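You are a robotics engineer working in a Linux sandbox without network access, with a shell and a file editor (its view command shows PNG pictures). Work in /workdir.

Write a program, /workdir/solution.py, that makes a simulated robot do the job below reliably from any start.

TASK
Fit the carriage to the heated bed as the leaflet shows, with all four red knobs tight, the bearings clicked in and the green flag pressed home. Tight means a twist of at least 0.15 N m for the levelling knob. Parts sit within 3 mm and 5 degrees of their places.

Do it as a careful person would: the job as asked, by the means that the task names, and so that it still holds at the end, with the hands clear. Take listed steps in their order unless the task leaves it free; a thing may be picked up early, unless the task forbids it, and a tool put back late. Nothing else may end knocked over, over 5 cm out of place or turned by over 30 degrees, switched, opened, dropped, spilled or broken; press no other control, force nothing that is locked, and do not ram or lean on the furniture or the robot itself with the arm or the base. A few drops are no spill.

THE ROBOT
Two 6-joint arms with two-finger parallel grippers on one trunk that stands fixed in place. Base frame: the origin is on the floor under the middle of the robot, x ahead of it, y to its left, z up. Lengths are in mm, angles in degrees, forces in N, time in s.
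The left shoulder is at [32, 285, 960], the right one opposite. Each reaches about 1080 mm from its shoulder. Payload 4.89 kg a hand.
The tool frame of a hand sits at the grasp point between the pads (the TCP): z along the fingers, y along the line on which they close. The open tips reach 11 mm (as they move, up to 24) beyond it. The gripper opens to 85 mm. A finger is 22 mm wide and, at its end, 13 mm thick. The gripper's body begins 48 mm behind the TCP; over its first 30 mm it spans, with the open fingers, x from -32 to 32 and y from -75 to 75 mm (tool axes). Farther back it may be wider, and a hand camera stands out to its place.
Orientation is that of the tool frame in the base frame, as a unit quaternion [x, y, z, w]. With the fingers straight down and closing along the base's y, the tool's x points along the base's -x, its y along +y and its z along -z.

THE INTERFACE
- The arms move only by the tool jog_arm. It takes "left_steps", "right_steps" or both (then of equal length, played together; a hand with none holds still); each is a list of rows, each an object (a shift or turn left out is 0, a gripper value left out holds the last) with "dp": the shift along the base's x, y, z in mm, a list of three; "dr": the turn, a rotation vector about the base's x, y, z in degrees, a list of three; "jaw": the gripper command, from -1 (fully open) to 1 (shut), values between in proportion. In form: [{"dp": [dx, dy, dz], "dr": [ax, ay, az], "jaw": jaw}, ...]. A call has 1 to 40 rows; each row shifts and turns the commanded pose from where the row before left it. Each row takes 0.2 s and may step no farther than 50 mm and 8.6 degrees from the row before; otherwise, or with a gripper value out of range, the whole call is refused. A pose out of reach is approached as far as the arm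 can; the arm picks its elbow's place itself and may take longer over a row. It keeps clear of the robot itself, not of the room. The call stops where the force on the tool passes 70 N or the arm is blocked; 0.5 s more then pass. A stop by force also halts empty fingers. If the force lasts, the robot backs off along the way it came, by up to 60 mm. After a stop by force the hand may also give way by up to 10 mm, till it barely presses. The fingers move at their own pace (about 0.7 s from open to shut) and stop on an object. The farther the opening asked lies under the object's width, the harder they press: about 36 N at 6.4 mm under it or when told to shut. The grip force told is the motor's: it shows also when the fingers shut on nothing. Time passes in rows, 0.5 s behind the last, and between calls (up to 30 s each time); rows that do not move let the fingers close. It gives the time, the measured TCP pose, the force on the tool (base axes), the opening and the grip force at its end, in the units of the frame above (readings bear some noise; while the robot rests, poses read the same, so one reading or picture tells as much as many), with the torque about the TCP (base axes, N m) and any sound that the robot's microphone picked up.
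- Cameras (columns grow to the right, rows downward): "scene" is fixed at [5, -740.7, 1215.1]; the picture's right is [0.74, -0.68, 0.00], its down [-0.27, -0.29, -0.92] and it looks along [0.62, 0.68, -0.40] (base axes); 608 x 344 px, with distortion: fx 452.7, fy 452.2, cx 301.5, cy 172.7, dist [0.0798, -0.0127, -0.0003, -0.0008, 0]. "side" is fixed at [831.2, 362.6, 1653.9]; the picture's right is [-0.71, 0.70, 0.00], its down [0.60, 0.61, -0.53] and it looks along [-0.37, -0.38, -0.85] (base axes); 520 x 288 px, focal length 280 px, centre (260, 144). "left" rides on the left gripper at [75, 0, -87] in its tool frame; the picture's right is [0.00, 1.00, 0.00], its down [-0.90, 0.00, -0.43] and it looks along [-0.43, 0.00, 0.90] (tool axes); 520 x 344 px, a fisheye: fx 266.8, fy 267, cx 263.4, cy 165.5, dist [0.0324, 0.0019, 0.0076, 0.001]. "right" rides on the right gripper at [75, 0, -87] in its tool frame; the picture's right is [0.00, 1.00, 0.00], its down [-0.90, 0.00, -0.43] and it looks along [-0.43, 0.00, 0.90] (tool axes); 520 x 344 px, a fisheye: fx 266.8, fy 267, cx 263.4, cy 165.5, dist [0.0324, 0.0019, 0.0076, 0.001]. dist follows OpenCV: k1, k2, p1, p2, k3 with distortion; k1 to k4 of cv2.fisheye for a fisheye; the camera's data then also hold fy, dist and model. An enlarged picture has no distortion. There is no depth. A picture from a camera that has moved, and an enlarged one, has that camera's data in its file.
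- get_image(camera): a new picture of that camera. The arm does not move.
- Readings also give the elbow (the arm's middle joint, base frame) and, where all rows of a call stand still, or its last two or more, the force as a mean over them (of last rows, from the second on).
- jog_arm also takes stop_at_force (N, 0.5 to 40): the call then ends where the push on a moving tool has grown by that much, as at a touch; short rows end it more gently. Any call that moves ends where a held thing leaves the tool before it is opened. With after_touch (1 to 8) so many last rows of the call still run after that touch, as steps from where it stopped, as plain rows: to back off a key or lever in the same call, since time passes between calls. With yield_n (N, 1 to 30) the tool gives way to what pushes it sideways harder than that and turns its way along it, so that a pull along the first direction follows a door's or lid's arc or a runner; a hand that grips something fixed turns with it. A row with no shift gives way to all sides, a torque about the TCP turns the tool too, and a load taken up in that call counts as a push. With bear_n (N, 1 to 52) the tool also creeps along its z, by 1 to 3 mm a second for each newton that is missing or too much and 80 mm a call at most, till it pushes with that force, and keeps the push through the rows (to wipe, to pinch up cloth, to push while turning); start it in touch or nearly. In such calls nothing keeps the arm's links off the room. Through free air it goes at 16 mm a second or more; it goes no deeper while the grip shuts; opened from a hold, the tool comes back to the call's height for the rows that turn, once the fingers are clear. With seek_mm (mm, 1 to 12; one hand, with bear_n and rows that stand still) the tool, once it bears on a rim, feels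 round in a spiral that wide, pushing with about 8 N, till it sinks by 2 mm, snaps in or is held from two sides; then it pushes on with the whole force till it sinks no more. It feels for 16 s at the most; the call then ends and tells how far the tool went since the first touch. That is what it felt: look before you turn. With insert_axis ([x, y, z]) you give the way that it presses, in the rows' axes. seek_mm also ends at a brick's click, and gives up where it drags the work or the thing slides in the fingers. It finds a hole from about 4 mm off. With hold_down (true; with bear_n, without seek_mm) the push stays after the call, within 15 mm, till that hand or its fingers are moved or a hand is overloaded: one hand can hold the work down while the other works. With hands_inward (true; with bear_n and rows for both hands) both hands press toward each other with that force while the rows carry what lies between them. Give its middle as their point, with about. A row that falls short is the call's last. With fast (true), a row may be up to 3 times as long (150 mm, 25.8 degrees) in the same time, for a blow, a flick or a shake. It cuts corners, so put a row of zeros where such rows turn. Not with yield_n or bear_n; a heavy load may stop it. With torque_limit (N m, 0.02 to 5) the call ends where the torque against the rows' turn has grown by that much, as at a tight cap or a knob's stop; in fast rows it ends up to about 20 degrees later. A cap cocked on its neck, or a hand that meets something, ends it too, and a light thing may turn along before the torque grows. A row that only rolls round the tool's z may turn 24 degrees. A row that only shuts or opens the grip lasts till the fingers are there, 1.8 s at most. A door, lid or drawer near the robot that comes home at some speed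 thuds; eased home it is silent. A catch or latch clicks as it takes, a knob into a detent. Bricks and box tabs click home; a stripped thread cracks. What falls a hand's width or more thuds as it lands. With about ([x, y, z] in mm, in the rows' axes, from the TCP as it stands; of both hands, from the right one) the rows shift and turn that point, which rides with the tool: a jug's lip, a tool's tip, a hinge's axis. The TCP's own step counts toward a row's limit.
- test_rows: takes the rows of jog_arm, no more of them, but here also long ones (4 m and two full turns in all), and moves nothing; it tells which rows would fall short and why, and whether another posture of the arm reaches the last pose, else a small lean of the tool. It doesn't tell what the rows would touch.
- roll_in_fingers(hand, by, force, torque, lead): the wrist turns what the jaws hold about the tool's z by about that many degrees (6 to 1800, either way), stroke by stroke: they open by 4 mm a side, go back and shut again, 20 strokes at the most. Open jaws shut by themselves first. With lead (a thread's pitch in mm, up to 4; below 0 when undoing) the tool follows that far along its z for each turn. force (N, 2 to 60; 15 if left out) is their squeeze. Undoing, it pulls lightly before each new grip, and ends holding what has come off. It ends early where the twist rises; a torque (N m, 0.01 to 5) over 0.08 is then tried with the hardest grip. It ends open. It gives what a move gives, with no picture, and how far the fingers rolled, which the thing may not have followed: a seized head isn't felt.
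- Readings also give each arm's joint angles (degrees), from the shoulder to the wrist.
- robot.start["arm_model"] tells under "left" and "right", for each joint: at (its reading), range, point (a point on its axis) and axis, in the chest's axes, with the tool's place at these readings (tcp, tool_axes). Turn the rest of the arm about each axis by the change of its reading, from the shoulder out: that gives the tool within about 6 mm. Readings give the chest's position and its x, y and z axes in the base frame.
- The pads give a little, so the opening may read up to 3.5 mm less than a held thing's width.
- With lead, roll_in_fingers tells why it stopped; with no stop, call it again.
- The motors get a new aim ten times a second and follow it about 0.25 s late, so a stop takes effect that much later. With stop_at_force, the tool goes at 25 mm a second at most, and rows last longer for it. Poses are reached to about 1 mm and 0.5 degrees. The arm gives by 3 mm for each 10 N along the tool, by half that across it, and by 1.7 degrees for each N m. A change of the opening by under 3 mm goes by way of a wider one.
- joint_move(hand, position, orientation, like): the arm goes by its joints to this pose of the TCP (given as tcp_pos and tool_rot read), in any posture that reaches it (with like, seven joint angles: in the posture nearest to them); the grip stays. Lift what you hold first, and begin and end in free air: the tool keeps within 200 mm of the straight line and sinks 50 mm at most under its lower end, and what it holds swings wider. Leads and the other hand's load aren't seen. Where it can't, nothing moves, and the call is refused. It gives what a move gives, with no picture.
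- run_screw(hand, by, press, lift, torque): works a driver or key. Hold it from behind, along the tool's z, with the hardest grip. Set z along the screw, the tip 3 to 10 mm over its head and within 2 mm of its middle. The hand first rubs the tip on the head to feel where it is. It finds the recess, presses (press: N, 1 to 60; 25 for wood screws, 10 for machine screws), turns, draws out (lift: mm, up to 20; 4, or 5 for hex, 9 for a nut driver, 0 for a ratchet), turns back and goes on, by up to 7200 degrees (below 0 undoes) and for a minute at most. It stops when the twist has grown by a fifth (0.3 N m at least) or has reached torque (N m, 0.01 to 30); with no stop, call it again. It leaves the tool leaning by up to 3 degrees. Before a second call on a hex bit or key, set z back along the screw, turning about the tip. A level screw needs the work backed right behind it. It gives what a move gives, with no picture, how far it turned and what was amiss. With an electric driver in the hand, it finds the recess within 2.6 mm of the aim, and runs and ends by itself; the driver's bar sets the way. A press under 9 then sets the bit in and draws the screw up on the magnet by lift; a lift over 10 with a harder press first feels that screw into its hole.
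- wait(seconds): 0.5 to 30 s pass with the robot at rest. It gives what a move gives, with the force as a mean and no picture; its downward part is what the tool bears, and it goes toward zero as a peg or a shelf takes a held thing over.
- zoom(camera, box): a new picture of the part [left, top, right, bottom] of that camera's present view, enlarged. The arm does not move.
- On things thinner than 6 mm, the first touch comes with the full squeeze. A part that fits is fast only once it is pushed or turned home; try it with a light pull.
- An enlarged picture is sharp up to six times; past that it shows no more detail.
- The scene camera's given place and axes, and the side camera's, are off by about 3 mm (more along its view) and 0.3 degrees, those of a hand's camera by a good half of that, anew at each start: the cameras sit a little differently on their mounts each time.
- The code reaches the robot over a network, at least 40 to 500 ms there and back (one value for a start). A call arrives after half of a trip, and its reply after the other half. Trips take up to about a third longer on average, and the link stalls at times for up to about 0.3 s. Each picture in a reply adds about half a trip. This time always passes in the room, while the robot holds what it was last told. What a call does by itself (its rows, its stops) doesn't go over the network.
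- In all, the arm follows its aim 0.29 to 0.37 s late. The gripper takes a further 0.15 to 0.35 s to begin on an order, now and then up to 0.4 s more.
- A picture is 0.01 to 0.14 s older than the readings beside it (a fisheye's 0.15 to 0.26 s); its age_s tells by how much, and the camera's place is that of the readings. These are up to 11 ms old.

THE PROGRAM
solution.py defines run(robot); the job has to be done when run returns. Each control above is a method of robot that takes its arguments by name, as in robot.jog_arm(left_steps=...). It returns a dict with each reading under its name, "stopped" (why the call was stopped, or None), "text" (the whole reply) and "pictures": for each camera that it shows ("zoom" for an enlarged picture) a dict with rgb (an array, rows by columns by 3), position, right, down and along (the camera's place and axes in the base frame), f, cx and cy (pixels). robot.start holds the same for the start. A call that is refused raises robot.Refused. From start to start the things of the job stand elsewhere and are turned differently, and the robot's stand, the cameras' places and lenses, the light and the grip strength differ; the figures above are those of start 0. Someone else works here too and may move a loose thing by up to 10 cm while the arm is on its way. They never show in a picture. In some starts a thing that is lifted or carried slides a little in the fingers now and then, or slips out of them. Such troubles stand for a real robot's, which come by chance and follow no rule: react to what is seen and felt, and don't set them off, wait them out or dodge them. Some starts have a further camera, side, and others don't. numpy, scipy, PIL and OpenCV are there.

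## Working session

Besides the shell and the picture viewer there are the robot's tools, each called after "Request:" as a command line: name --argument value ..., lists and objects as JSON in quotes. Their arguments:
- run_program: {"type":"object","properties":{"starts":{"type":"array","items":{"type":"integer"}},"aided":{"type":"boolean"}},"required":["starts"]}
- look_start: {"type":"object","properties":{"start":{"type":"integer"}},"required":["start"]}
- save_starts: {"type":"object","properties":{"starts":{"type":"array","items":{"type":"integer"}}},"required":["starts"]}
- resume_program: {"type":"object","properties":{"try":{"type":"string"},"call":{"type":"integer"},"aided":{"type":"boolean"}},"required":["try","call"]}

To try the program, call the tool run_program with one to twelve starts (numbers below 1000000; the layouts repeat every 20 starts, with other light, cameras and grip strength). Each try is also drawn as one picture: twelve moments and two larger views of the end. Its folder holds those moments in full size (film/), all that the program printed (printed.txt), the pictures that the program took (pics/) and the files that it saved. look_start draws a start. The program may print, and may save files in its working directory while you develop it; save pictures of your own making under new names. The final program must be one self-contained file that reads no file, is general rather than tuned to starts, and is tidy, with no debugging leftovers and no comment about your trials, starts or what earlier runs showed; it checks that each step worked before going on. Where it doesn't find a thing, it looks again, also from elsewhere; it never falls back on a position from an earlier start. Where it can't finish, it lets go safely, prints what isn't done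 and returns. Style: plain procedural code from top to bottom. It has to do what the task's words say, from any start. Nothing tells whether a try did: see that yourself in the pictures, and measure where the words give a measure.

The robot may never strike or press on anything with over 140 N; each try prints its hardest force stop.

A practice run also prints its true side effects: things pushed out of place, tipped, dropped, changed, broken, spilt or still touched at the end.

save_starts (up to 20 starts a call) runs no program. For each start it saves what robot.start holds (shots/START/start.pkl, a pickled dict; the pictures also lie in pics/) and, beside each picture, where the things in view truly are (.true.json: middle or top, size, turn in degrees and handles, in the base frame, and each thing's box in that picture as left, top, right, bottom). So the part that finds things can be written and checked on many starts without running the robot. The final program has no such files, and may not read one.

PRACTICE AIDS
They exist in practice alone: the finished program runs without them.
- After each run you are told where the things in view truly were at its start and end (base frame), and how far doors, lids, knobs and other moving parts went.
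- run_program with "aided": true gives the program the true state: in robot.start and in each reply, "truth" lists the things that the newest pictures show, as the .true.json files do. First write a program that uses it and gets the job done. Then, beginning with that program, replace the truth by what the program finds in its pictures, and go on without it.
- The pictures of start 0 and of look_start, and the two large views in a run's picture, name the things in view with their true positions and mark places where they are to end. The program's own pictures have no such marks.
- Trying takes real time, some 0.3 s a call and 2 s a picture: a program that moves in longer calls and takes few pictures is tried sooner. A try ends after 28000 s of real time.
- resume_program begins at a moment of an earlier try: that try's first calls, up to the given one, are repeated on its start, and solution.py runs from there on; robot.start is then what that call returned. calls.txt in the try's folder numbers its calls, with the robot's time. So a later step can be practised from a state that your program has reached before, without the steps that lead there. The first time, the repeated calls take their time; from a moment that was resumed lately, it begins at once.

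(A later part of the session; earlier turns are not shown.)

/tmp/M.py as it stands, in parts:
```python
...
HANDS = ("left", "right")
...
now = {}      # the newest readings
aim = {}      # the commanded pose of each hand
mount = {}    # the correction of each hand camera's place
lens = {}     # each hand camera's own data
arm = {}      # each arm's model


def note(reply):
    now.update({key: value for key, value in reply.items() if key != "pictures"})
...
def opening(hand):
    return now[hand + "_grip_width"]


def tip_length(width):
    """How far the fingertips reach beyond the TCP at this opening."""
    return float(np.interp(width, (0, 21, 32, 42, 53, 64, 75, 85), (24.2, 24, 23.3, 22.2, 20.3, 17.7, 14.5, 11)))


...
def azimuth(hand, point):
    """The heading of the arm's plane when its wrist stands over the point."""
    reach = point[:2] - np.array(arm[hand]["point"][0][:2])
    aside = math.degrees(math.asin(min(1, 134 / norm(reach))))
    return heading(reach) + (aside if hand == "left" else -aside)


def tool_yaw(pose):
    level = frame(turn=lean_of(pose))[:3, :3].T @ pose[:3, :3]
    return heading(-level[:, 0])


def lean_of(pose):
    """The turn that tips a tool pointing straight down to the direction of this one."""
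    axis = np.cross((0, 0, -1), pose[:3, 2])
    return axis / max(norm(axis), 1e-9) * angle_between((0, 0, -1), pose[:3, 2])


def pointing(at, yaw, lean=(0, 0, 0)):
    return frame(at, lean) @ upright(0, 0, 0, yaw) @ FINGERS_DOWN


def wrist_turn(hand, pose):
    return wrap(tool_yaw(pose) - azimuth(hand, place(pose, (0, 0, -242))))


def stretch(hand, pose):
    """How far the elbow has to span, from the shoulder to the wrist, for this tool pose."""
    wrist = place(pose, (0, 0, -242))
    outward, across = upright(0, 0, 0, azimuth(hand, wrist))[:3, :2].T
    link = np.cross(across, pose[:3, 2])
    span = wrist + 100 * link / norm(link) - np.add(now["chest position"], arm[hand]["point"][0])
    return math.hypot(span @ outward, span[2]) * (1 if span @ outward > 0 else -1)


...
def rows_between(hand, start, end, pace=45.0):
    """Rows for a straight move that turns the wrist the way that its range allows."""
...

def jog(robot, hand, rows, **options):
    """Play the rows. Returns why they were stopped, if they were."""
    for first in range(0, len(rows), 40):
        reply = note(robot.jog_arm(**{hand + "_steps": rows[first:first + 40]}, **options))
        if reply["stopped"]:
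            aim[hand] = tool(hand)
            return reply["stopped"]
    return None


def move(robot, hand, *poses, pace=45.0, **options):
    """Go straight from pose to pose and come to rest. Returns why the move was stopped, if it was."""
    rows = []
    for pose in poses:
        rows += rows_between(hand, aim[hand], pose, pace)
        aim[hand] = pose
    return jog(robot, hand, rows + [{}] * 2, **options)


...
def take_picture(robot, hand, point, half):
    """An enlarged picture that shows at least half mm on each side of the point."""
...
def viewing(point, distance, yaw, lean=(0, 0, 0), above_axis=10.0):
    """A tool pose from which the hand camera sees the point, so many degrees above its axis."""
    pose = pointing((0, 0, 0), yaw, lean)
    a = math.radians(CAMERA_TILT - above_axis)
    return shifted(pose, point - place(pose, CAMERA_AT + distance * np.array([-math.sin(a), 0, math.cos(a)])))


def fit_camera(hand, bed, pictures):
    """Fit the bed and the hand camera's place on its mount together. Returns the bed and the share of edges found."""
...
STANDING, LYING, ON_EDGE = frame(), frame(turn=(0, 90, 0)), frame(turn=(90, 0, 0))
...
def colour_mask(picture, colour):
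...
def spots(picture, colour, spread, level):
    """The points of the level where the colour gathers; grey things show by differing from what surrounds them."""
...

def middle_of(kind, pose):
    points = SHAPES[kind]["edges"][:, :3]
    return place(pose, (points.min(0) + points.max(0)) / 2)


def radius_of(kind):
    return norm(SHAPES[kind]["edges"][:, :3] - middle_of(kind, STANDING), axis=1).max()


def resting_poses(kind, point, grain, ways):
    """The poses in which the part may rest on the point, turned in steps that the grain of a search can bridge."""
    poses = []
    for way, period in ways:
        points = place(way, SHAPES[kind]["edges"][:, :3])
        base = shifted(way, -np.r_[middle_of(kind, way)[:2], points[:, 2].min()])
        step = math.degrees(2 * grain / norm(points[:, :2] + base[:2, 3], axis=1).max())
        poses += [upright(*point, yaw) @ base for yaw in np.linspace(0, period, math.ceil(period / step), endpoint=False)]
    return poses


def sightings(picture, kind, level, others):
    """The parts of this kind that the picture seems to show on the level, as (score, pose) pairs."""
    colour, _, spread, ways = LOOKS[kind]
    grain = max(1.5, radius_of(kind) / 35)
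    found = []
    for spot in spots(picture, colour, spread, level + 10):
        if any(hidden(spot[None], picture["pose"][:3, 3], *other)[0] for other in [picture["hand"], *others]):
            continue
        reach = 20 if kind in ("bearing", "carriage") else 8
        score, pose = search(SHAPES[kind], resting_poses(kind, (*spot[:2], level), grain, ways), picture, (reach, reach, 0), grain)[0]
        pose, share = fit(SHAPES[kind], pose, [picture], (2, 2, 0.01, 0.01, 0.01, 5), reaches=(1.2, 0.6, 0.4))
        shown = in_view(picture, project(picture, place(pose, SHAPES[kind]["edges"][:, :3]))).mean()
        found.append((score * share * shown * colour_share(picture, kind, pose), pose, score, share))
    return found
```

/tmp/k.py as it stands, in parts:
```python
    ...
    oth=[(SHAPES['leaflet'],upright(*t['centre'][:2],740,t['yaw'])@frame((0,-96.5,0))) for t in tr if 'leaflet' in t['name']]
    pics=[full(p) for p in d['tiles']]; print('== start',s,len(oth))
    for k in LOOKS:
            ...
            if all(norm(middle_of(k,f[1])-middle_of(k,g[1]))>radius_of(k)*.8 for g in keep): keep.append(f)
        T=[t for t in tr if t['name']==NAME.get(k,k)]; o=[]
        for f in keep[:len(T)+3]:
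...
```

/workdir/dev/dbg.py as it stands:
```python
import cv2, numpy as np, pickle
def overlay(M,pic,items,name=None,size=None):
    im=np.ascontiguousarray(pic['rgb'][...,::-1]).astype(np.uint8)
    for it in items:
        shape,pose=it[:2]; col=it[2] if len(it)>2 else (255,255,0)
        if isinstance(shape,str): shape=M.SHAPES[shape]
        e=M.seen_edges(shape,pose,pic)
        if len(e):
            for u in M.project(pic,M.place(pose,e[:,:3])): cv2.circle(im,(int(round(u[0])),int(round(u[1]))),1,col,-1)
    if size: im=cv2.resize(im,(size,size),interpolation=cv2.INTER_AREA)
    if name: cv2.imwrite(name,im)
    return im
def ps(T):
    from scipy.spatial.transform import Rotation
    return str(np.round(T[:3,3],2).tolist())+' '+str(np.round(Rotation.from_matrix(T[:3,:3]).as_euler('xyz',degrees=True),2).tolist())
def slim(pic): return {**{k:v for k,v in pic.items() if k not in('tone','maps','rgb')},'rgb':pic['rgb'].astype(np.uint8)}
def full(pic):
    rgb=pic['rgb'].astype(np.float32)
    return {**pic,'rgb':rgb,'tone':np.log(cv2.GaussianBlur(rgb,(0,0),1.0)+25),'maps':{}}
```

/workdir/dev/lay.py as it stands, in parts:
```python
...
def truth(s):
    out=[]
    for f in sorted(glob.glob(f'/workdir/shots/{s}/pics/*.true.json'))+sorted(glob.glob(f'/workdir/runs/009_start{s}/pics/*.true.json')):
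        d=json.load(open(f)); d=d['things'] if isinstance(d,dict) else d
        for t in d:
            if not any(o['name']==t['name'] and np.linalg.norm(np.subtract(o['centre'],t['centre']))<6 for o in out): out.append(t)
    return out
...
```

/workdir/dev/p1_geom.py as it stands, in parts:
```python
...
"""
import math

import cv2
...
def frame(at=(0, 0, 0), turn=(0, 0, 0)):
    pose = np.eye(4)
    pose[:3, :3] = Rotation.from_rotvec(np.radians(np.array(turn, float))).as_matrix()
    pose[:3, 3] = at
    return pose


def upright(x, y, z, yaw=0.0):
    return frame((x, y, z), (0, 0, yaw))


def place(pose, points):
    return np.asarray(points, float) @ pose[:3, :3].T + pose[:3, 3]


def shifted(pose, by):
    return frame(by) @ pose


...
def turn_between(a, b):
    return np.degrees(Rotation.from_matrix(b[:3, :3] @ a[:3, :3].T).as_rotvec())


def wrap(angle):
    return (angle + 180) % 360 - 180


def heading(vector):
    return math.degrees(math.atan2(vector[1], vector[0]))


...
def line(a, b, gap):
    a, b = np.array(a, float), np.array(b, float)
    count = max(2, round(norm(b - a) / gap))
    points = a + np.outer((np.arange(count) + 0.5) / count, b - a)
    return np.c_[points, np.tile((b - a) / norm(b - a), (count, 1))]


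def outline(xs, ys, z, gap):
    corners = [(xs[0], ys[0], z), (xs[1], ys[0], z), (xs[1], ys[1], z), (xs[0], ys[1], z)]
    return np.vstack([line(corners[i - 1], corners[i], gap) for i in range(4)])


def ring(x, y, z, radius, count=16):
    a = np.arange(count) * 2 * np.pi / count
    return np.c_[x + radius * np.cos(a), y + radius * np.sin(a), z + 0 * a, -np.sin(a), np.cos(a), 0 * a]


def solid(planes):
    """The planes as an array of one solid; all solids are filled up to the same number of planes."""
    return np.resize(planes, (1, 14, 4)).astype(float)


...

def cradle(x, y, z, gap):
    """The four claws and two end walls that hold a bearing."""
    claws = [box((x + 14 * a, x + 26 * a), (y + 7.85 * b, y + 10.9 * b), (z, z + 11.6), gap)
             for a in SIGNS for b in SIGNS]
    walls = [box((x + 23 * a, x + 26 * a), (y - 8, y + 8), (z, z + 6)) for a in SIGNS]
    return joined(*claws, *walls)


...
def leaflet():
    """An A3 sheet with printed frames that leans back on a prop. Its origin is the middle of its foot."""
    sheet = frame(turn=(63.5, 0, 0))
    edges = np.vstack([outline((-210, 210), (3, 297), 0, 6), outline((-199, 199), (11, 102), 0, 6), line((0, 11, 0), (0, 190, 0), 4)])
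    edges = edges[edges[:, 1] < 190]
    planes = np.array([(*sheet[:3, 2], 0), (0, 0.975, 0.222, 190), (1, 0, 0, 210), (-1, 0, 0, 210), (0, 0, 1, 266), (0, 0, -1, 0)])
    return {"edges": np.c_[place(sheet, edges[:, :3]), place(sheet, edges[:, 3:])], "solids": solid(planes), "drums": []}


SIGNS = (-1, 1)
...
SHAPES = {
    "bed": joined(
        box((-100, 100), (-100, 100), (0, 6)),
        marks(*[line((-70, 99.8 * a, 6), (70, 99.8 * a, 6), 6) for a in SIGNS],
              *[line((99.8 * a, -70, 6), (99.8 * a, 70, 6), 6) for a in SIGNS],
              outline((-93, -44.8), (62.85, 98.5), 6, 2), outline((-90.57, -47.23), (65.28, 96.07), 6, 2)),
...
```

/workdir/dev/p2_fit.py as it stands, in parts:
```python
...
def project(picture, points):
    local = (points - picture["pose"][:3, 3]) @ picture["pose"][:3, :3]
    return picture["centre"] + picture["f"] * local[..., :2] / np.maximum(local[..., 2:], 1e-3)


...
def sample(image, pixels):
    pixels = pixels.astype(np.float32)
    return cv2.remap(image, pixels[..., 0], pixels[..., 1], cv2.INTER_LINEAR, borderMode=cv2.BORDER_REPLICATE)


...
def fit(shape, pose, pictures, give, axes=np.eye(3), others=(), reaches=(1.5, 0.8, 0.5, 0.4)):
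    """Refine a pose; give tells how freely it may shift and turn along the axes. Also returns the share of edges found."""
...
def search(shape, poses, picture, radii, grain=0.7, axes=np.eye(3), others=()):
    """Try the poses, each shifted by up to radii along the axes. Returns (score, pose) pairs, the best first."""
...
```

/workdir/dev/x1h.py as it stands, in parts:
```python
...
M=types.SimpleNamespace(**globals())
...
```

```bash
cd /workdir && cat >> dev/dbg.py <<'E'
_full=full
def full(pic):
    p=_full(pic); sh,T=p['hand']
    if isinstance(sh['solids'],list): p['hand']=({**sh,'solids':np.vstack([np.resize(x,(1,14,4)) for x in sh['solids']]).astype(float)},T)
    return p
E
sed -i "s/    pics=\[full(p) for p in d\['tiles'\]\]; print/    oth.append((SHAPES['bed'],d['bed'])); pics=[full(p) for p in d['tiles']]; print/" /tmp/k.py
sed -i "s/^        T=\[t for t in tr if t\['name'\]==NAME/        if k=='carriage': oth.append((SHAPES[k],keep[0][1]))\n&/" /tmp/k.py
timeout 500 python3 -u /tmp/k.py
```

```text
== start 1 2
carriage 1 n=3 1.1s 0.66(0.76,0.87)=3 0.01(0.26,0.14)X[267, 135]
knob 4 n=5 0.6s 0.63(0.75,0.83)=1 0.60(0.73,0.83)=1 0.59(0.79,0.75)=1 0.56(0.74,0.75)=0
strain relief 1 n=6 0.5s 0.57(0.70,0.91)=1 0.29(0.51,0.61)X[-292, 27] 0.28(0.49,0.56)X[-226, 28] 0.26(0.49,0.56)X[-248, -46]
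long spacer 3 n=3 0.3s 0.74(0.81,0.92)=1 0.72(0.80,0.91)=3 0.67(0.79,0.85)=1
flag 1 n=1 0.2s 0.36(0.57,0.63)=2
short spacer 1 n=83 2.6s 0.55(0.67,0.81)=0 0.40(0.58,0.68)X[-196, -66] 0.39(0.53,0.72)X[-35, 92] 0.36(0.56,0.70)X[-174, 106]
bearing 3 n=61 3.8s 0.45(0.62,0.72)=1 0.31(0.49,0.62)X[-241, 176] 0.29(0.47,0.61)X[-247, -161] 0.26(0.48,0.55)=3 0.26(0.45,0.57)X[227, -160] 0.25(0.43,0.58)X[-112, -160]
== start 6 1
carriage 1 n=3 0.8s 0.69(0.76,0.91)=3 0.01(0.21,0.10)X[233, 52]
knob 4 n=8 0.6s 0.75(0.76,0.99)=2 0.71(0.76,0.93)=1 0.67(0.74,0.90)=3 0.66(0.80,0.83)=2 0.02(0.53,0.42)X[-86, 370]
strain relief 1 n=7 0.7s 0.71(0.71,1.00)=1 0.30(0.51,0.60)X[-289, 10] 0.30(0.52,0.58)X[-218, -17] 0.30(0.51,0.59)X[-293, -54]
long spacer 3 n=5 0.3s 0.78(0.82,0.95)=2 0.74(0.78,0.95)=3 0.68(0.80,0.85)=2
flag 1 n=2 0.3s 0.52(0.57,0.90)=2 0.04(0.42,0.54)X[-475, 76]
short spacer 1 n=111 3.0s 0.48(0.64,0.75)X[24, 144] 0.46(0.62,0.75)X[-42, 90] 0.44(0.68,0.65)X[128, 282] 0.44(0.63,0.70)X[128, 313]
bearing 3 n=88 5.0s 0.43(0.59,0.72)=2 0.40(0.59,0.68)=2 0.37(0.54,0.68)X[206, 375] 0.33(0.58,0.62)X[123, 282] 0.31(0.52,0.60)X[207, 329] 0.30(0.47,0.64)=2
== start 7 1
carriage 1 n=2 0.6s 0.53(0.72,0.74)=3 0.01(0.22,0.15)X[307, 217]
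knob 4 n=4 0.4s 0.59(0.72,0.83)=0 0.52(0.74,0.70)=0 0.45(0.68,0.66)=2 0.42(0.65,0.65)=1
strain relief 1 n=9 0.7s 0.56(0.60,0.93)=1 0.39(0.58,0.69)X[-304, -30] 0.28(0.50,0.59)X[-257, -77] 0.24(0.50,0.52)X[-237, 8]
long spacer 3 n=8 0.3s 0.73(0.79,0.92)=1 0.68(0.77,0.88)=3 0.68(0.80,0.85)=1 0.02(0.43,0.48)X[255, -81]
flag 1 n=1 0.1s 0.39(0.52,0.75)=4
short spacer 1 n=97 2.6s 0.50(0.66,0.76)X[293, -161] 0.42(0.65,0.65)=1 0.38(0.55,0.70)X[-258, -104] 0.37(0.53,0.71)X[-37, 91]
bearing 3 n=78 8.7s 0.36(0.47,0.76)X[309, -160] 0.36(0.59,0.61)=0 0.35(0.58,0.61)=2 0.35(0.52,0.66)=4 0.31(0.49,0.62)X[-241, 174] 0.29(0.57,0.55)X[-67, 85]
== start 8 2
carriage 1 n=3 1.5s 0.66(0.74,0.90)=2 0.04(0.39,0.25)X[464, 327] 0.01(0.18,0.10)X[183, 146]
knob 4 n=6 1.0s 0.68(0.76,0.89)=2 0.67(0.76,0.88)=1 0.62(0.72,0.85)=1 0.56(0.75,0.75)=1
strain relief 1 n=6 1.1s 0.66(0.73,0.91)=1 0.34(0.52,0.66)X[-235, 27] 0.33(0.52,0.63)X[-221, -52] 0.25(0.45,0.59)X[-273, -39]
long spacer 3 n=7 0.8s 0.78(0.81,0.96)=2 0.76(0.82,0.93)=1 0.69(0.80,0.86)=1
flag 1 n=3 0.7s 0.42(0.64,0.65)=1
short spacer 1 n=90 7.7s 0.63(0.73,0.87)=1 0.54(0.65,0.84)X[-39, 91] 0.45(0.60,0.75)X[42, 179] 0.45(0.61,0.73)X[-30, 91]
bearing 3 n=72 12.9s 0.50(0.61,0.82)=1 0.36(0.54,0.67)=3 0.31(0.43,0.71)X[82, -30] 0.31(0.52,0.60)=4 0.30(0.44,0.68)X[82, -6] 0.28(0.47,0.61)X[356, 100]
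== start 13 2
carriage 1 n=2 2.0s 0.66(0.76,0.87)=1 0.00(0.14,0.07)X[200, 220]
knob 4 n=6 1.4s 0.81(0.83,0.98)=2 0.66(0.77,0.86)=2 0.63(0.74,0.85)=1 0.61(0.73,0.84)=2
strain relief 1 n=6 1.3s 0.56(0.65,0.86)=2 0.37(0.53,0.69)X[-308, 12] 0.30(0.50,0.59)X[-312, -43] 0.26(0.49,0.56)X[-237, -14]
long spacer 3 n=8 1.0s 0.76(0.82,0.92)=1 0.72(0.77,0.93)=1 0.64(0.78,0.81)=2 0.11(0.44,0.52)X[-246, -178] 0.07(0.49,0.55)X[-64, -168] 0.06(0.38,0.37)X[-245, -163]
flag 1 n=3 0.9s 0.56(0.69,0.81)=1
short spacer 1 n=92 6.5s 0.58(0.69,0.85)=1 0.43(0.57,0.75)X[-38, 94] 0.41(0.58,0.71)X[-227, 176] 0.39(0.52,0.74)X[-243, 189]
bearing 3 n=76 13.0s 0.47(0.60,0.79)=4 0.38(0.57,0.66)=3 0.34(0.53,0.64)=3 0.33(0.54,0.62)X[-242, 177] 0.29(0.44,0.67)X[81, -27] 0.25(0.46,0.54)X[-38, 75]
== start 17 1
carriage 1 n=6 4.0s 0.63(0.70,0.90)=1 0.08(0.46,0.37)X[194, 390] 0.02(0.37,0.16)X[164, 41]
knob 4 n=6 1.1s 0.69(0.79,0.87)=2 0.66(0.74,0.90)=1 0.63(0.78,0.81)=2 0.60(0.77,0.77)=2
strain relief 1 n=16 3.8s 0.70(0.76,0.93)=1 0.31(0.50,0.62)X[-227, 7] 0.31(0.50,0.62)X[-274, -57] 0.24(0.49,0.51)X[-279, 19]
long spacer 3 n=5 0.4s 0.76(0.82,0.93)=2 0.73(0.81,0.91)=2 0.70(0.81,0.86)=2
flag 1 n=1 0.6s 0.48(0.54,0.89)=1
short spacer 1 n=105 8.1s 0.61(0.70,0.86)=2 0.55(0.69,0.80)X[158, 274] 0.46(0.64,0.72)X[-55, 212] 0.42(0.59,0.72)X[-197, 171]
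bearing 3 n=87 15.3s 0.48(0.58,0.82)=1 0.46(0.59,0.78)=3 0.36(0.59,0.61)=2 0.31(0.55,0.57)X[-3, 368] 0.31(0.54,0.58)X[-212, 170] 0.31(0.46,0.67)X[82, -13]
```

```bash
cd /workdir && python3 - <<'E'
s=open('dev/p1_geom.py').read()
a=s.index('def solid(planes)'); b=s.index('def cradle')
s=s[:a]+'''def model(edges=(), planes=(), bounds=(), drums=()):
    """Edge samples, at most one solid (filled up to 14 planes), two points that bound it, and its cylinders."""
    return {"edges": np.vstack([np.zeros((0, 6)), *edges]), "solids": np.resize(np.array(planes, float), (min(1, len(planes)), 14, 4)),
            "bounds": np.array(bounds, float).reshape(-1, 3), "drums": list(drums)}


def marks(*edges):
    return model(edges)


def box(xs, ys, zs, gap=None):
    """A box; without a gap between edge samples it only hides and obstructs."""
    xs, ys = sorted(xs), sorted(ys)
    edges = []
    if gap:
        edges += [outline(xs, ys, z, gap) for z in zs]
        edges += [line((x, y, zs[0]), (x, y, zs[1]), gap) for x in xs for y in ys if zs[1] - zs[0] > gap]
    planes = np.c_[np.vstack([np.eye(3), -np.eye(3)]), [xs[1], ys[1], zs[1], -xs[0], -ys[0], -zs[0]]]
    return model(edges, planes, list(zip(xs, ys, zs)))


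def drum(x, y, zs, radius, count=0):
    """A cylinder along z, with so many edge samples on each rim."""
    a = np.arange(12) * np.pi / 6
    sides = np.c_[np.cos(a), np.sin(a), 0 * a, 0.965 * radius + x * np.cos(a) + y * np.sin(a)]
    planes = np.vstack([sides, (0, 0, 1, zs[1]), (0, 0, -1, -zs[0])])
    bounds = [(x - radius, y - radius, zs[0]), (x + radius, y + radius, zs[1])]
    return model([ring(x, y, z, radius, count) for z in zs], planes, bounds, [(x, y, zs, radius)] if count else [])


def joined(*shapes):
    whole = {key: np.vstack([shape[key] for shape in shapes]) for key in ("edges", "solids", "bounds")}
    return {**whole, "drums": [d for shape in shapes for d in shape["drums"]],
            "bounds": np.array([whole["bounds"].min(0), whole["bounds"].max(0)])}


'''+s[b:]
s=s.replace('''    planes = np.array([(*sheet[:3, 2], 0), (0, 0.975, 0.222, 190), (1, 0, 0, 210), (-1, 0, 0, 210), (0, 0, 1, 266), (0, 0, -1, 0)])
    return {"edges": np.c_[place(sheet, edges[:, :3]), place(sheet, edges[:, 3:])], "solids": solid(planes), "drums": []}''','''    planes = [(*sheet[:3, 2], 0), (0, 0.975, 0.222, 190), (1, 0, 0, 210), (-1, 0, 0, 210), (0, 0, 1, 266), (0, 0, -1, 0)]
    return model([np.c_[place(sheet, edges[:, :3]), place(sheet, edges[:, 3:])]], planes, [(-210, 0, 0), (210, 195, 266)])''')
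s=s.replace("a = np.arange(count) * 2 * np.pi / count","a = np.linspace(0, 2 * np.pi, count, endpoint=False)")
open('dev/p1_geom.py','w').write(s)

s=open('dev/p4_find.py').read()
a=s.index('def middle_of'); b=s.index('def sightings')
s=s[:a]+'''def middle_of(kind, pose):
    return place(pose, SHAPES[kind]["bounds"].mean(0))


def radius_of(kind):
    return norm(SHAPES[kind]["edges"][:, :3] - middle_of(kind, STANDING), axis=1).max()


def resting_poses(kind, point, grain, ways):
    """The poses in which the part may rest on the point, turned in steps that the grain of a search can bridge."""
    poses = []
    for way, period in ways:
        base = shifted(way, -np.r_[middle_of(kind, way)[:2], place(way, SHAPES[kind]["edges"][:, :3])[:, 2].min()])
        step = math.degrees(2 * grain / norm(place(base, SHAPES[kind]["edges"][:, :3])[:, :2], axis=1).max())
        poses += [upright(*point, yaw) @ base for yaw in np.linspace(0, period, math.ceil(period / step), endpoint=False)]
    return poses


'''+s[b:]
open('dev/p4_find.py','w').write(s)

s=open('dev/p3_robot.py').read()
s=s.replace('''arm = {}      # each arm's model
''','''arm = {}      # each arm's model
beds = {}     # the bed's pose as each hand's camera sees it
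things = []   # all that is known to stand on the bench: kind, pose, and for loose parts a score
''')
open('dev/p3_robot.py','w').write(s)
E
cat > dev/p5_move.py <<'E'


# ---------------------------------------------------------------- moving among the things

def obstacles(but=None):
    return [(SHAPES[thing["kind"]], thing["pose"]) for thing in things if thing is not but]


@functools.cache
def hand_balls(width):
    """Balls (x, y, z, radius) in the tool frame that stand for the hand at this opening."""
    tip = tip_length(width)
    balls = [(x, a * (width / 2 + y), tip - back, 0) for a in SIGNS
             for back, half, thick in ((0, 11, 13), (9, 11, 13), (18, 11, 15), (27, 13, 20), (36, 13, 25), (48, 19, 30))
             for x in np.linspace(-half, half, 7) for y in np.linspace(0, thick, 4)]
    balls += [(x, y, z, 8) for x in (-32, 0, 32) for y in np.linspace(-67, 67, 7) for z in (-56, -75)]
    return np.array(balls + [(0, 0, z, 50) for z in (-120, -160, -200)] + [(75, 0, -100, 35), (0, 0, -242, 70)])


def clearance(hand, pose, width, others, load=None):
    """How near the hand, its wrist and its load come to the others, up to 25 mm. A gap over a level top counts fourfold."""
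    balls = hand_balls(round(width))
    across, joint = wrist_joint(hand, pose)
    points = [place(pose, balls[:, :3]), joint, joint + (134 if hand == "left" else -134) * across]
    if load:
        points.append(place(pose @ load["held"], SHAPES[load["kind"]]["edges"][::3, :3]))
    points = np.vstack(points)
    radii = np.r_[balls[:, 3], 65, 65, np.zeros(len(points) - len(balls) - 2)]
    least = 25.0
    for shape, other in others:
        local = place(inv(other), points)
        near = np.maximum(shape["bounds"][0] - local, local - shape["bounds"][1]).max(1) - radii < least
        if near.any():
            planes = shape["solids"].transpose(1, 0, 2)
            weights = np.where(planes[..., :3] @ other[2, :3] > 0.95, 4, 1)[..., None]
            gaps = (planes[..., :3] @ local[near].T - planes[..., 3:] - radii[near]) * weights
            least = min(least, gaps.max(0).min())
    return least


def travel(robot, hand, goal, load=None):
    """Go up, across and down to the goal, as low as the things allow. Returns why the move was stopped, if it was."""
    start, others = aim[hand], obstacles()
    for height in max(start[2, 3], goal[2, 3]) + np.array([0, 15, 30, 50, 80, 120, 170, 230, 290]):
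        ends = [shifted(pose, (0, 0, height - pose[2, 3])) for pose in (start, goal)]
        if all(clearance(hand, shifted(pose, (0, 0, -5)), opening(hand), others, load) > 12 for pose in poses_between(hand, *ends, 20)):
            break
    return move(robot, hand, *ends, goal)


def rest_pose(hand):
    return pointing((330, 620 if hand == "left" else -620, 1090), 0)


def use(robot, hand):
    """Take the other hand out of this one's way."""
    for other in HANDS:
        if other != hand and norm(aim[other][:3, 3] - rest_pose(other)[:3, 3]) > 20:
            travel(robot, other, rest_pose(other))


def usable(hand, pose):
    return in_reach(hand, pose) and clearance(hand, shifted(pose, (0, 0, -15)), opening(hand), obstacles()) > 20


def look_down(robot, hands, point, height, half, yaws=(0, 90, -90, 180)):
    """Take a picture of the point from about straight above, with the first of the hands that gets there."""
    for tip, hand, yaw in itertools.product((0, 8, -8, 16, -16, 24, 32, 40), hands, yaws):
        across = upright(0, 0, 0, azimuth(hand, point))[:3, 1]
        pose = viewing(point, height / math.cos(math.radians(tip)), yaw, 12 * upright(0, 0, 0, yaw)[:3, 1] - tip * across, 13.5)
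        if usable(hand, pose):
            use(robot, hand)
            travel(robot, hand, pose)
            return take_picture(robot, hand, point, half)
    return None


# ---------------------------------------------------------------- the survey

BENCH_GUESS = 740.0
ON_BENCH = (2, 2, 0.01, 0.01, 0.01, 5)


def known(kind):
    return [thing for thing in things if thing["kind"] == kind]


def bed_yaws():
    return [heading(known("bed")[0]["pose"][:3, 1]) + turn for turn in (0, 90, -90, 180)]


def hands_for(point):
    return HANDS if point[1] > -100 else HANDS[::-1]


def bed_in(picture):
    """The bed's pose, from two opposite blue corner blocks and the orange outline; None if it isn't there."""
    eye, poses = picture["pose"][:3, 3], []
    for a, b in itertools.combinations(spots(picture, "blue", 10, BENCH_GUESS), 2):
        ratio = 291 / norm(a - b)
        if 0.85 < ratio < 1.15:
            middle = eye + ratio * ((a + b) / 2 - eye) - (0, 0, 6)
            orange = cv2.blur(colour_mask(picture, "orange").astype(np.float32), (9, 9))
            marked = outline((-92, -46), (64, 97), 6, 2)[None, :, :3]
            pose = max((upright(*middle, heading(b - a) + 45 + 90 * k) for k in range(4)),
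                       key=lambda pose: sample(orange, project(picture, place(pose, marked))).mean())
            poses += [pose @ upright(0, 0, 0, turn) for turn in (-1.5, 0, 1.5)]
    if poses:
        pose = search(SHAPES["bed"], poses, picture, (9, 9, 18), 1.5, picture["pose"][:3, :3])[0][1]
        pose, share = fit(SHAPES["bed"], pose, [picture], (5, 5, 10, 0.01, 0.01, 3), reaches=(1.0, 0.6, 0.4))
        if share > 0.6:
            return pose
    return None


def find_bed(robot):
    for x, y in ((500, 50), (500, -150), (550, 300), (350, 0), (700, 0)):
        point = np.array([x, y, BENCH_GUESS])
        picture = look_down(robot, hands_for(point), point, 500, 330)
        bed = bed_in(picture) if picture else None
        if bed is not None:
            things.extend([{"kind": "bench", "pose": bed}, {"kind": "bed", "pose": bed}])
            return True
    return False


def find_fixtures(robot):
    """The leaflet and the bearing rest stand behind the bed; the hands have to keep clear of them."""
    bed = known("bed")[0]["pose"]
    for x in (0, -200, 200):
        missing = [kind for kind in ("leaflet", "rest") if not known(kind)]
        point = place(bed, (x, 230, 0))
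        picture = missing and look_down(robot, hands_for(point), point, 520, 340, bed_yaws())
        for kind in missing if picture else ():
            y, radii = (260, (200, 90, 0)) if kind == "leaflet" else (180, (200, 70, 0))
            poses = [bed @ upright(x - 50 * (kind == "rest"), y, 0, yaw) for yaw in np.arange(-21, 22, 1.5)]
            pose = search(SHAPES[kind], poses, picture, radii, 4, bed[:3, :3])[0][1]
            pose = search(SHAPES[kind], [pose @ upright(0, 0, 0, yaw) for yaw in (-1, -0.5, 0, 0.5, 1)], picture, (12, 5, 0), 1.3, bed[:3, :3])[0][1]
            pose, share = fit(SHAPES[kind], pose, [picture], ON_BENCH, reaches=(0.6, 0.4))
            if share > 0.5:
                things.append({"kind": kind, "pose": pose})


def calibrate(robot, hand):
    """Look at the bed from several sides, to learn where it is for this hand and how the camera sits on its mount."""
    bed = known("bed")[0]["pose"]
    middle, corner = place(bed, (0, 0, 6)), place(bed, (-69, 80, 6))
    yaw = azimuth(hand, middle)
    across = upright(0, 0, 0, yaw)[:3, 1]
    use(robot, hand)
    pictures = []
    for point, distance, turn, tip, above_axis, half in ((middle, 300, 0, -10, 15, 125), (middle, 300, 80, 0, 15, 125),
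                                                         (corner, 190, 80, 0, 0, 42), (corner, 190, -80, 0, 0, 42),
                                                         (corner, 190, 0, 0, 0, 42), (corner, 210, 0, 25, 5, 42)):
        pose = viewing(point, distance, yaw + turn, -tip * across, above_axis)
        if usable(hand, pose):
            travel(robot, hand, pose)
            pictures.append(take_picture(robot, hand, point, half))
    if len(pictures) < 3:
        return False
    bed = fit(SHAPES["bed"], bed, pictures[:2], (5, 5, 10, 0.01, 0.01, 3), reaches=(5, 3, 1.5))[0]
    beds[hand], share = fit_camera(hand, bed, pictures)
    known("bed")[0]["pose"] = known("bench")[0]["pose"] = beds[hand]
    return share > 0.7
E
python3 - <<'E'
s=open('/workdir/dev/p3_robot.py').read()
a=s.index('def stretch'); b=s.index('def jog(')
s=s[:a]+'''def wrist_joint(hand, pose):
    """The level axis of the arm's first wrist joint, and where it meets the plane of the hand."""
    wrist = place(pose, (0, 0, -242))
    a = math.radians(azimuth(hand, wrist))
    across = np.array([-math.sin(a), math.cos(a), 0])
    link = np.cross(across, pose[:3, 2])
    return across, wrist + 100 * link / norm(link)


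def stretch(hand, pose):
    """How far the elbow has to span, from the shoulder to the wrist, for this tool pose."""
    across, joint = wrist_joint(hand, pose)
    span = joint - np.add(now["chest position"], arm[hand]["point"][0])
    outward = span @ np.cross(across, (0, 0, 1))
    return math.copysign(math.hypot(outward, span[2]), outward)


def in_reach(hand, pose):
    return 170 < stretch(hand, pose) < 805 and abs(wrist_turn(hand, pose)) < 162


def poses_between(hand, start, end, pace):
    """The poses of a straight move, pace mm apart at most, that turns the wrist the way that its range allows."""
    yaw = tool_yaw(start)
    by = wrap(tool_yaw(end) - yaw)
    by += 360 * round((wrist_turn(hand, end) - wrist_turn(hand, start) - by) / 360)
    leans = lean_of(start), lean_of(end)
    count = max(1, math.ceil(norm(end[:3, 3] - start[:3, 3]) / pace), math.ceil(math.hypot(by, norm(leans[1] - leans[0])) / 7.5))
    return [pointing(start[:3, 3] + s * (end[:3, 3] - start[:3, 3]), yaw + s * by, leans[0] + s * (leans[1] - leans[0]))
            for s in np.linspace(0, 1, count + 1)]


'''+s[b:]
s=s.replace('''        rows += rows_between(hand, aim[hand], pose, pace)
        aim[hand] = pose
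    return jog(robot, hand, rows + [{}] * 2, **options)''','''        path = poses_between(hand, aim[hand], pose, pace)
        rows += [{"dp": (b[:3, 3] - a[:3, 3]).tolist(), "dr": turn_between(a, b).tolist()} for a, b in zip(path, path[1:])] + [{}]
        aim[hand] = pose
    return jog(robot, hand, rows + [{}], **options)''')
open('/workdir/dev/p3_robot.py','w').write(s)
s=open('/workdir/dev/p1_geom.py').read()
s=s.replace("import math\n","import functools\nimport itertools\nimport math\n")
open('/workdir/dev/p1_geom.py','w').write(s)
s=open('/workdir/dev/dbg.py').read()
s=s.replace("astype(float)},T)","astype(float)},T)")
open('/workdir/dev/dbg.py','w').write(s)
E
cat dev/p1_geom.py dev/p2_fit.py dev/p3_robot.py dev/p4_find.py dev/p5_move.py > /tmp/M.py
cat > /tmp/k2.py <<'E'
import sys,time; sys.path[:0]=['/tmp','/workdir/dev']
import json, pickle, cv2, numpy as np
from lay import truth
import M
from M import *
from dbg import *
for s in (1,6,7,8,13,17):
    d=pickle.load(open(f'/workdir/runs/009_start{s}/survey.pkl','rb')); tr=truth(s); p=full(d['over'][0])
    t=time.time(); b=bed_in(p); print(s,ps(d['bed']),b is not None and ps(b),round(time.time()-t,1),np.round(place(inv(d['bed']),spots(p,'blue',10,746))[:,:2]).tolist())
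    things.clear(); things.append({'kind':'bed','pose':d['bed']})
    M.look_down=lambda *a:p
    t=time.time(); find_fixtures(None); print('   ',[(t['kind'],ps(t['pose']@frame((0,96.5*(t['kind']=='leaflet'),0)))) for t in things[1:]],[(t['centre'],t['yaw']) for t in tr if t['name'] in('bed leaflet','bearing rest')],round(time.time()-t,1))
E
timeout 300 python3 -u /tmp/k2.py
```

```text
1 [445.0, -30.0, 740.0] [0.0, 0.0, -90.0] [445.01, -31.27, 740.98] [-0.0, 0.0, -90.28] 0.6 [[104.0, -102.0], [-99.0, -102.0], [-425.0, -1.0], [103.0, 99.0], [-98.0, 102.0]]
    [('leaflet', '[808.75, -98.2, 740.0] [-0.0, 0.0, -89.39]'), ('rest', '[618.79, 72.14, 740.0] [0.0, -0.0, -90.07]')] [([620.0, 75.0, 749.0], -90.0), ([809.0, -94.0, 873.0], -89.0)] 1.9
6 [647.0, 159.0, 740.0] [0.0, 0.0, -135.0] [644.16, 160.48, 743.41] [-0.0, 0.0, -134.84] 0.8 [[101.0, -103.0], [101.0, 98.0], [-101.0, -104.0], [-104.0, 101.0]]
    [('leaflet', '[935.07, -92.35, 740.0] [0.0, -0.0, -143.19]'), ('rest', '[843.6, 110.88, 740.0] [0.0, -0.0, -135.31]')] [([845.0, 109.0, 749.0], -135.0)] 1.1
7 [445.0, 70.0, 740.0] [0.0, 0.0, -90.0] [444.29, 71.87, 749.34] [0.0, -0.0, -89.72] 0.5 [[103.0, -106.0], [-101.0, -106.0], [102.0, 99.0], [-104.0, 99.0]]
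    [('leaflet', '[832.84, 117.69, 740.0] [-0.0, 0.0, -84.83]'), ('rest', '[616.72, 175.55, 740.0] [0.0, 0.0, -89.77]')] [([620.0, 175.0, 749.0], -90.0)] 1.2
8 [576.0, 88.0, 740.0] [0.0, 0.0, -135.0] [574.01, 88.03, 743.87] [-0.0, 0.0, -134.92] 0.5 [[104.0, -104.0], [102.0, 99.0], [-102.0, -105.0], [-102.0, 99.0]]
    [('leaflet', '[847.62, -171.37, 740.0] [0.0, -0.0, -146.79]'), ('rest', '[758.8, 15.04, 740.0] [-0.0, 0.0, -135.63]')] [([852.0, -175.0, 873.0], -147.0)] 1.3
13 [495.0, 70.0, 740.0] [0.0, 0.0, -90.0] [495.32, 69.96, 738.99] [0.0, -0.0, -90.08] 0.5 [[102.0, -103.0], [-101.0, -103.0], [100.0, 100.0], [-100.0, 104.0]]
    [('leaflet', '[869.16, 140.45, 740.0] [0.0, -0.0, -96.98]'), ('rest', '[669.83, 174.4, 740.0] [-0.0, -0.0, -90.09]')] [([670.0, 175.0, 749.0], -90.0), ([868.0, 140.0, 873.0], -97.0)] 1.2
17 [495.0, 20.0, 740.0] [0.0, 0.0, -90.0] [493.51, 19.58, 739.55] [-0.0, 0.0, -90.07] 0.5 [[102.0, -102.0], [-101.0, -102.0], [101.0, 101.0], [-102.0, 101.0]]
    [('leaflet', '[844.25, -48.18, 740.0] [-0.0, -0.0, -89.8]'), ('rest', '[674.44, 94.05, 740.0] [-0.0, -0.0, -85.27]')] [([676.0, 95.0, 749.0], -85.0)] 1.2
```

```bash
cd /workdir; ls -la . dev runs | head -120; wc -l dev/*.py
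```

```text
.:
total 64
drwxr-xr-x  8 agent agent  4096 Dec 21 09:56 .
drwxr-xr-x 22 root  root   4096 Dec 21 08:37 ..
drwx------  3 agent agent  4096 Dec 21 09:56 .config
drwxr-xr-x  3 agent agent  4096 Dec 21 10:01 dev
drwxr-xr-x  2 agent agent  4096 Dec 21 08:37 pics
drwxr-xr-x 24 agent agent  4096 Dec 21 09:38 runs
drwxr-xr-x 22 agent agent  4096 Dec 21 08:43 shots
-rw-r--r--  1 agent agent 29179 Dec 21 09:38 solution.py
drwxr-xr-x  3 agent agent  4096 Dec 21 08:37 start0

dev:
total 48568
drwxr-xr-x 3 agent agent     4096 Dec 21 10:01 .
drwxr-xr-x 8 agent agent     4096 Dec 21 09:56 ..
drwxr-xr-x 2 agent agent     4096 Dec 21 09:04 __pycache__
-rw-r--r-- 1 agent agent      176 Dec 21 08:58 c0.npy
-rw-r--r-- 1 agent agent      176 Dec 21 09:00 c1.npy
-rw-r--r-- 1 agent agent     1256 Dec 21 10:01 dbg.py
-rw-r--r-- 1 agent agent     1317 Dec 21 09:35 lay.py
-rw-r--r-- 1 agent agent     2168 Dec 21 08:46 lib0.py
-rw-r--r-- 1 agent agent     2579 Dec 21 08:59 mdl.py
-rw-r--r-- 1 agent agent     2085 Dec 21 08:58 meas.py
-rw-r--r-- 1 agent agent      584 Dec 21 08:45 mont.py
-rw-r--r-- 1 agent agent     8024 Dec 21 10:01 p1_geom.py
-rw-r--r-- 1 agent agent     8322 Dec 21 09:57 p2_fit.py
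-rw-r--r-- 1 agent agent     7978 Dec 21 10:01 p3_robot.py
-rw-r--r-- 1 agent agent     4462 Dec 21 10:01 p4_find.py
-rw-r--r-- 1 agent agent     7897 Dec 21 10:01 p5_move.py
-rw-r--r-- 1 agent agent     1276 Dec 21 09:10 st1.pkl
-rw-r--r-- 1 agent agent 20332965 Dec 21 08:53 t1.pkl
-rw-r--r-- 1 agent agent 29275721 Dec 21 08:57 t2.pkl
-rw-r--r-- 1 agent agent     5765 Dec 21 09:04 x1.py
-rw-r--r-- 1 agent agent     4050 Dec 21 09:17 x1h.py
-rw-r--r-- 1 agent agent     1731 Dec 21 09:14 x2.py
-rw-r--r-- 1 agent agent     3015 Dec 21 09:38 x3.py

runs:
total 96
drwxr-xr-x 24 agent agent 4096 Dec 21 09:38 .
drwxr-xr-x  8 agent agent 4096 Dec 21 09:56 ..
drwxr-xr-x  4 agent agent 4096 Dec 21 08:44 002_start0
drwxr-xr-x  4 agent agent 4096 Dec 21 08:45 003_start0
drwxr-xr-x  4 agent agent 4096 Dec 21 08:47 004_start0
drwxr-xr-x  4 agent agent 4096 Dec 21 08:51 005_start0
drwxr-xr-x  4 agent agent 4096 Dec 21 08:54 006_start0
drwxr-xr-x  4 agent agent 4096 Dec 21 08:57 007_start0
drwxr-xr-x  4 agent agent 4096 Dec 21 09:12 008_start0
drwxr-xr-x  4 agent agent 4096 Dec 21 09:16 009_start1
drwxr-xr-x  4 agent agent 4096 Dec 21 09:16 009_start13
drwxr-xr-x  4 agent agent 4096 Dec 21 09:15 009_start14
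drwxr-xr-x  4 agent agent 4096 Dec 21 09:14 009_start15
drwxr-xr-x  4 agent agent 4096 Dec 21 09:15 009_start17
drwxr-xr-x  4 agent agent 4096 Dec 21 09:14 009_start18
drwxr-xr-x  4 agent agent 4096 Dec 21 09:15 009_start19
drwxr-xr-x  4 agent agent 4096 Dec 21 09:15 009_start4
drwxr-xr-x  4 agent agent 4096 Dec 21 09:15 009_start5
drwxr-xr-x  4 agent agent 4096 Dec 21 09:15 009_start6
drwxr-xr-x  4 agent agent 4096 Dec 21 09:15 009_start7
drwxr-xr-x  4 agent agent 4096 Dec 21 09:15 009_start8
drwxr-xr-x  4 agent agent 4096 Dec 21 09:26 010_start0
drwxr-xr-x  4 agent agent 4096 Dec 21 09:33 011_start0
drwxr-xr-x  4 agent agent 4096 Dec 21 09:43 012_start0
   24 dev/dbg.py
   20 dev/lay.py
   47 dev/lib0.py
   49 dev/mdl.py
   44 dev/meas.py
   12 dev/mont.py
  183 dev/p1_geom.py
  155 dev/p2_fit.py
  184 dev/p3_robot.py
   83 dev/p4_find.py
  164 dev/p5_move.py
   99 dev/x1.py
   71 dev/x1h.py
   33 dev/x2.py
   47 dev/x3.py
 1215 total
```

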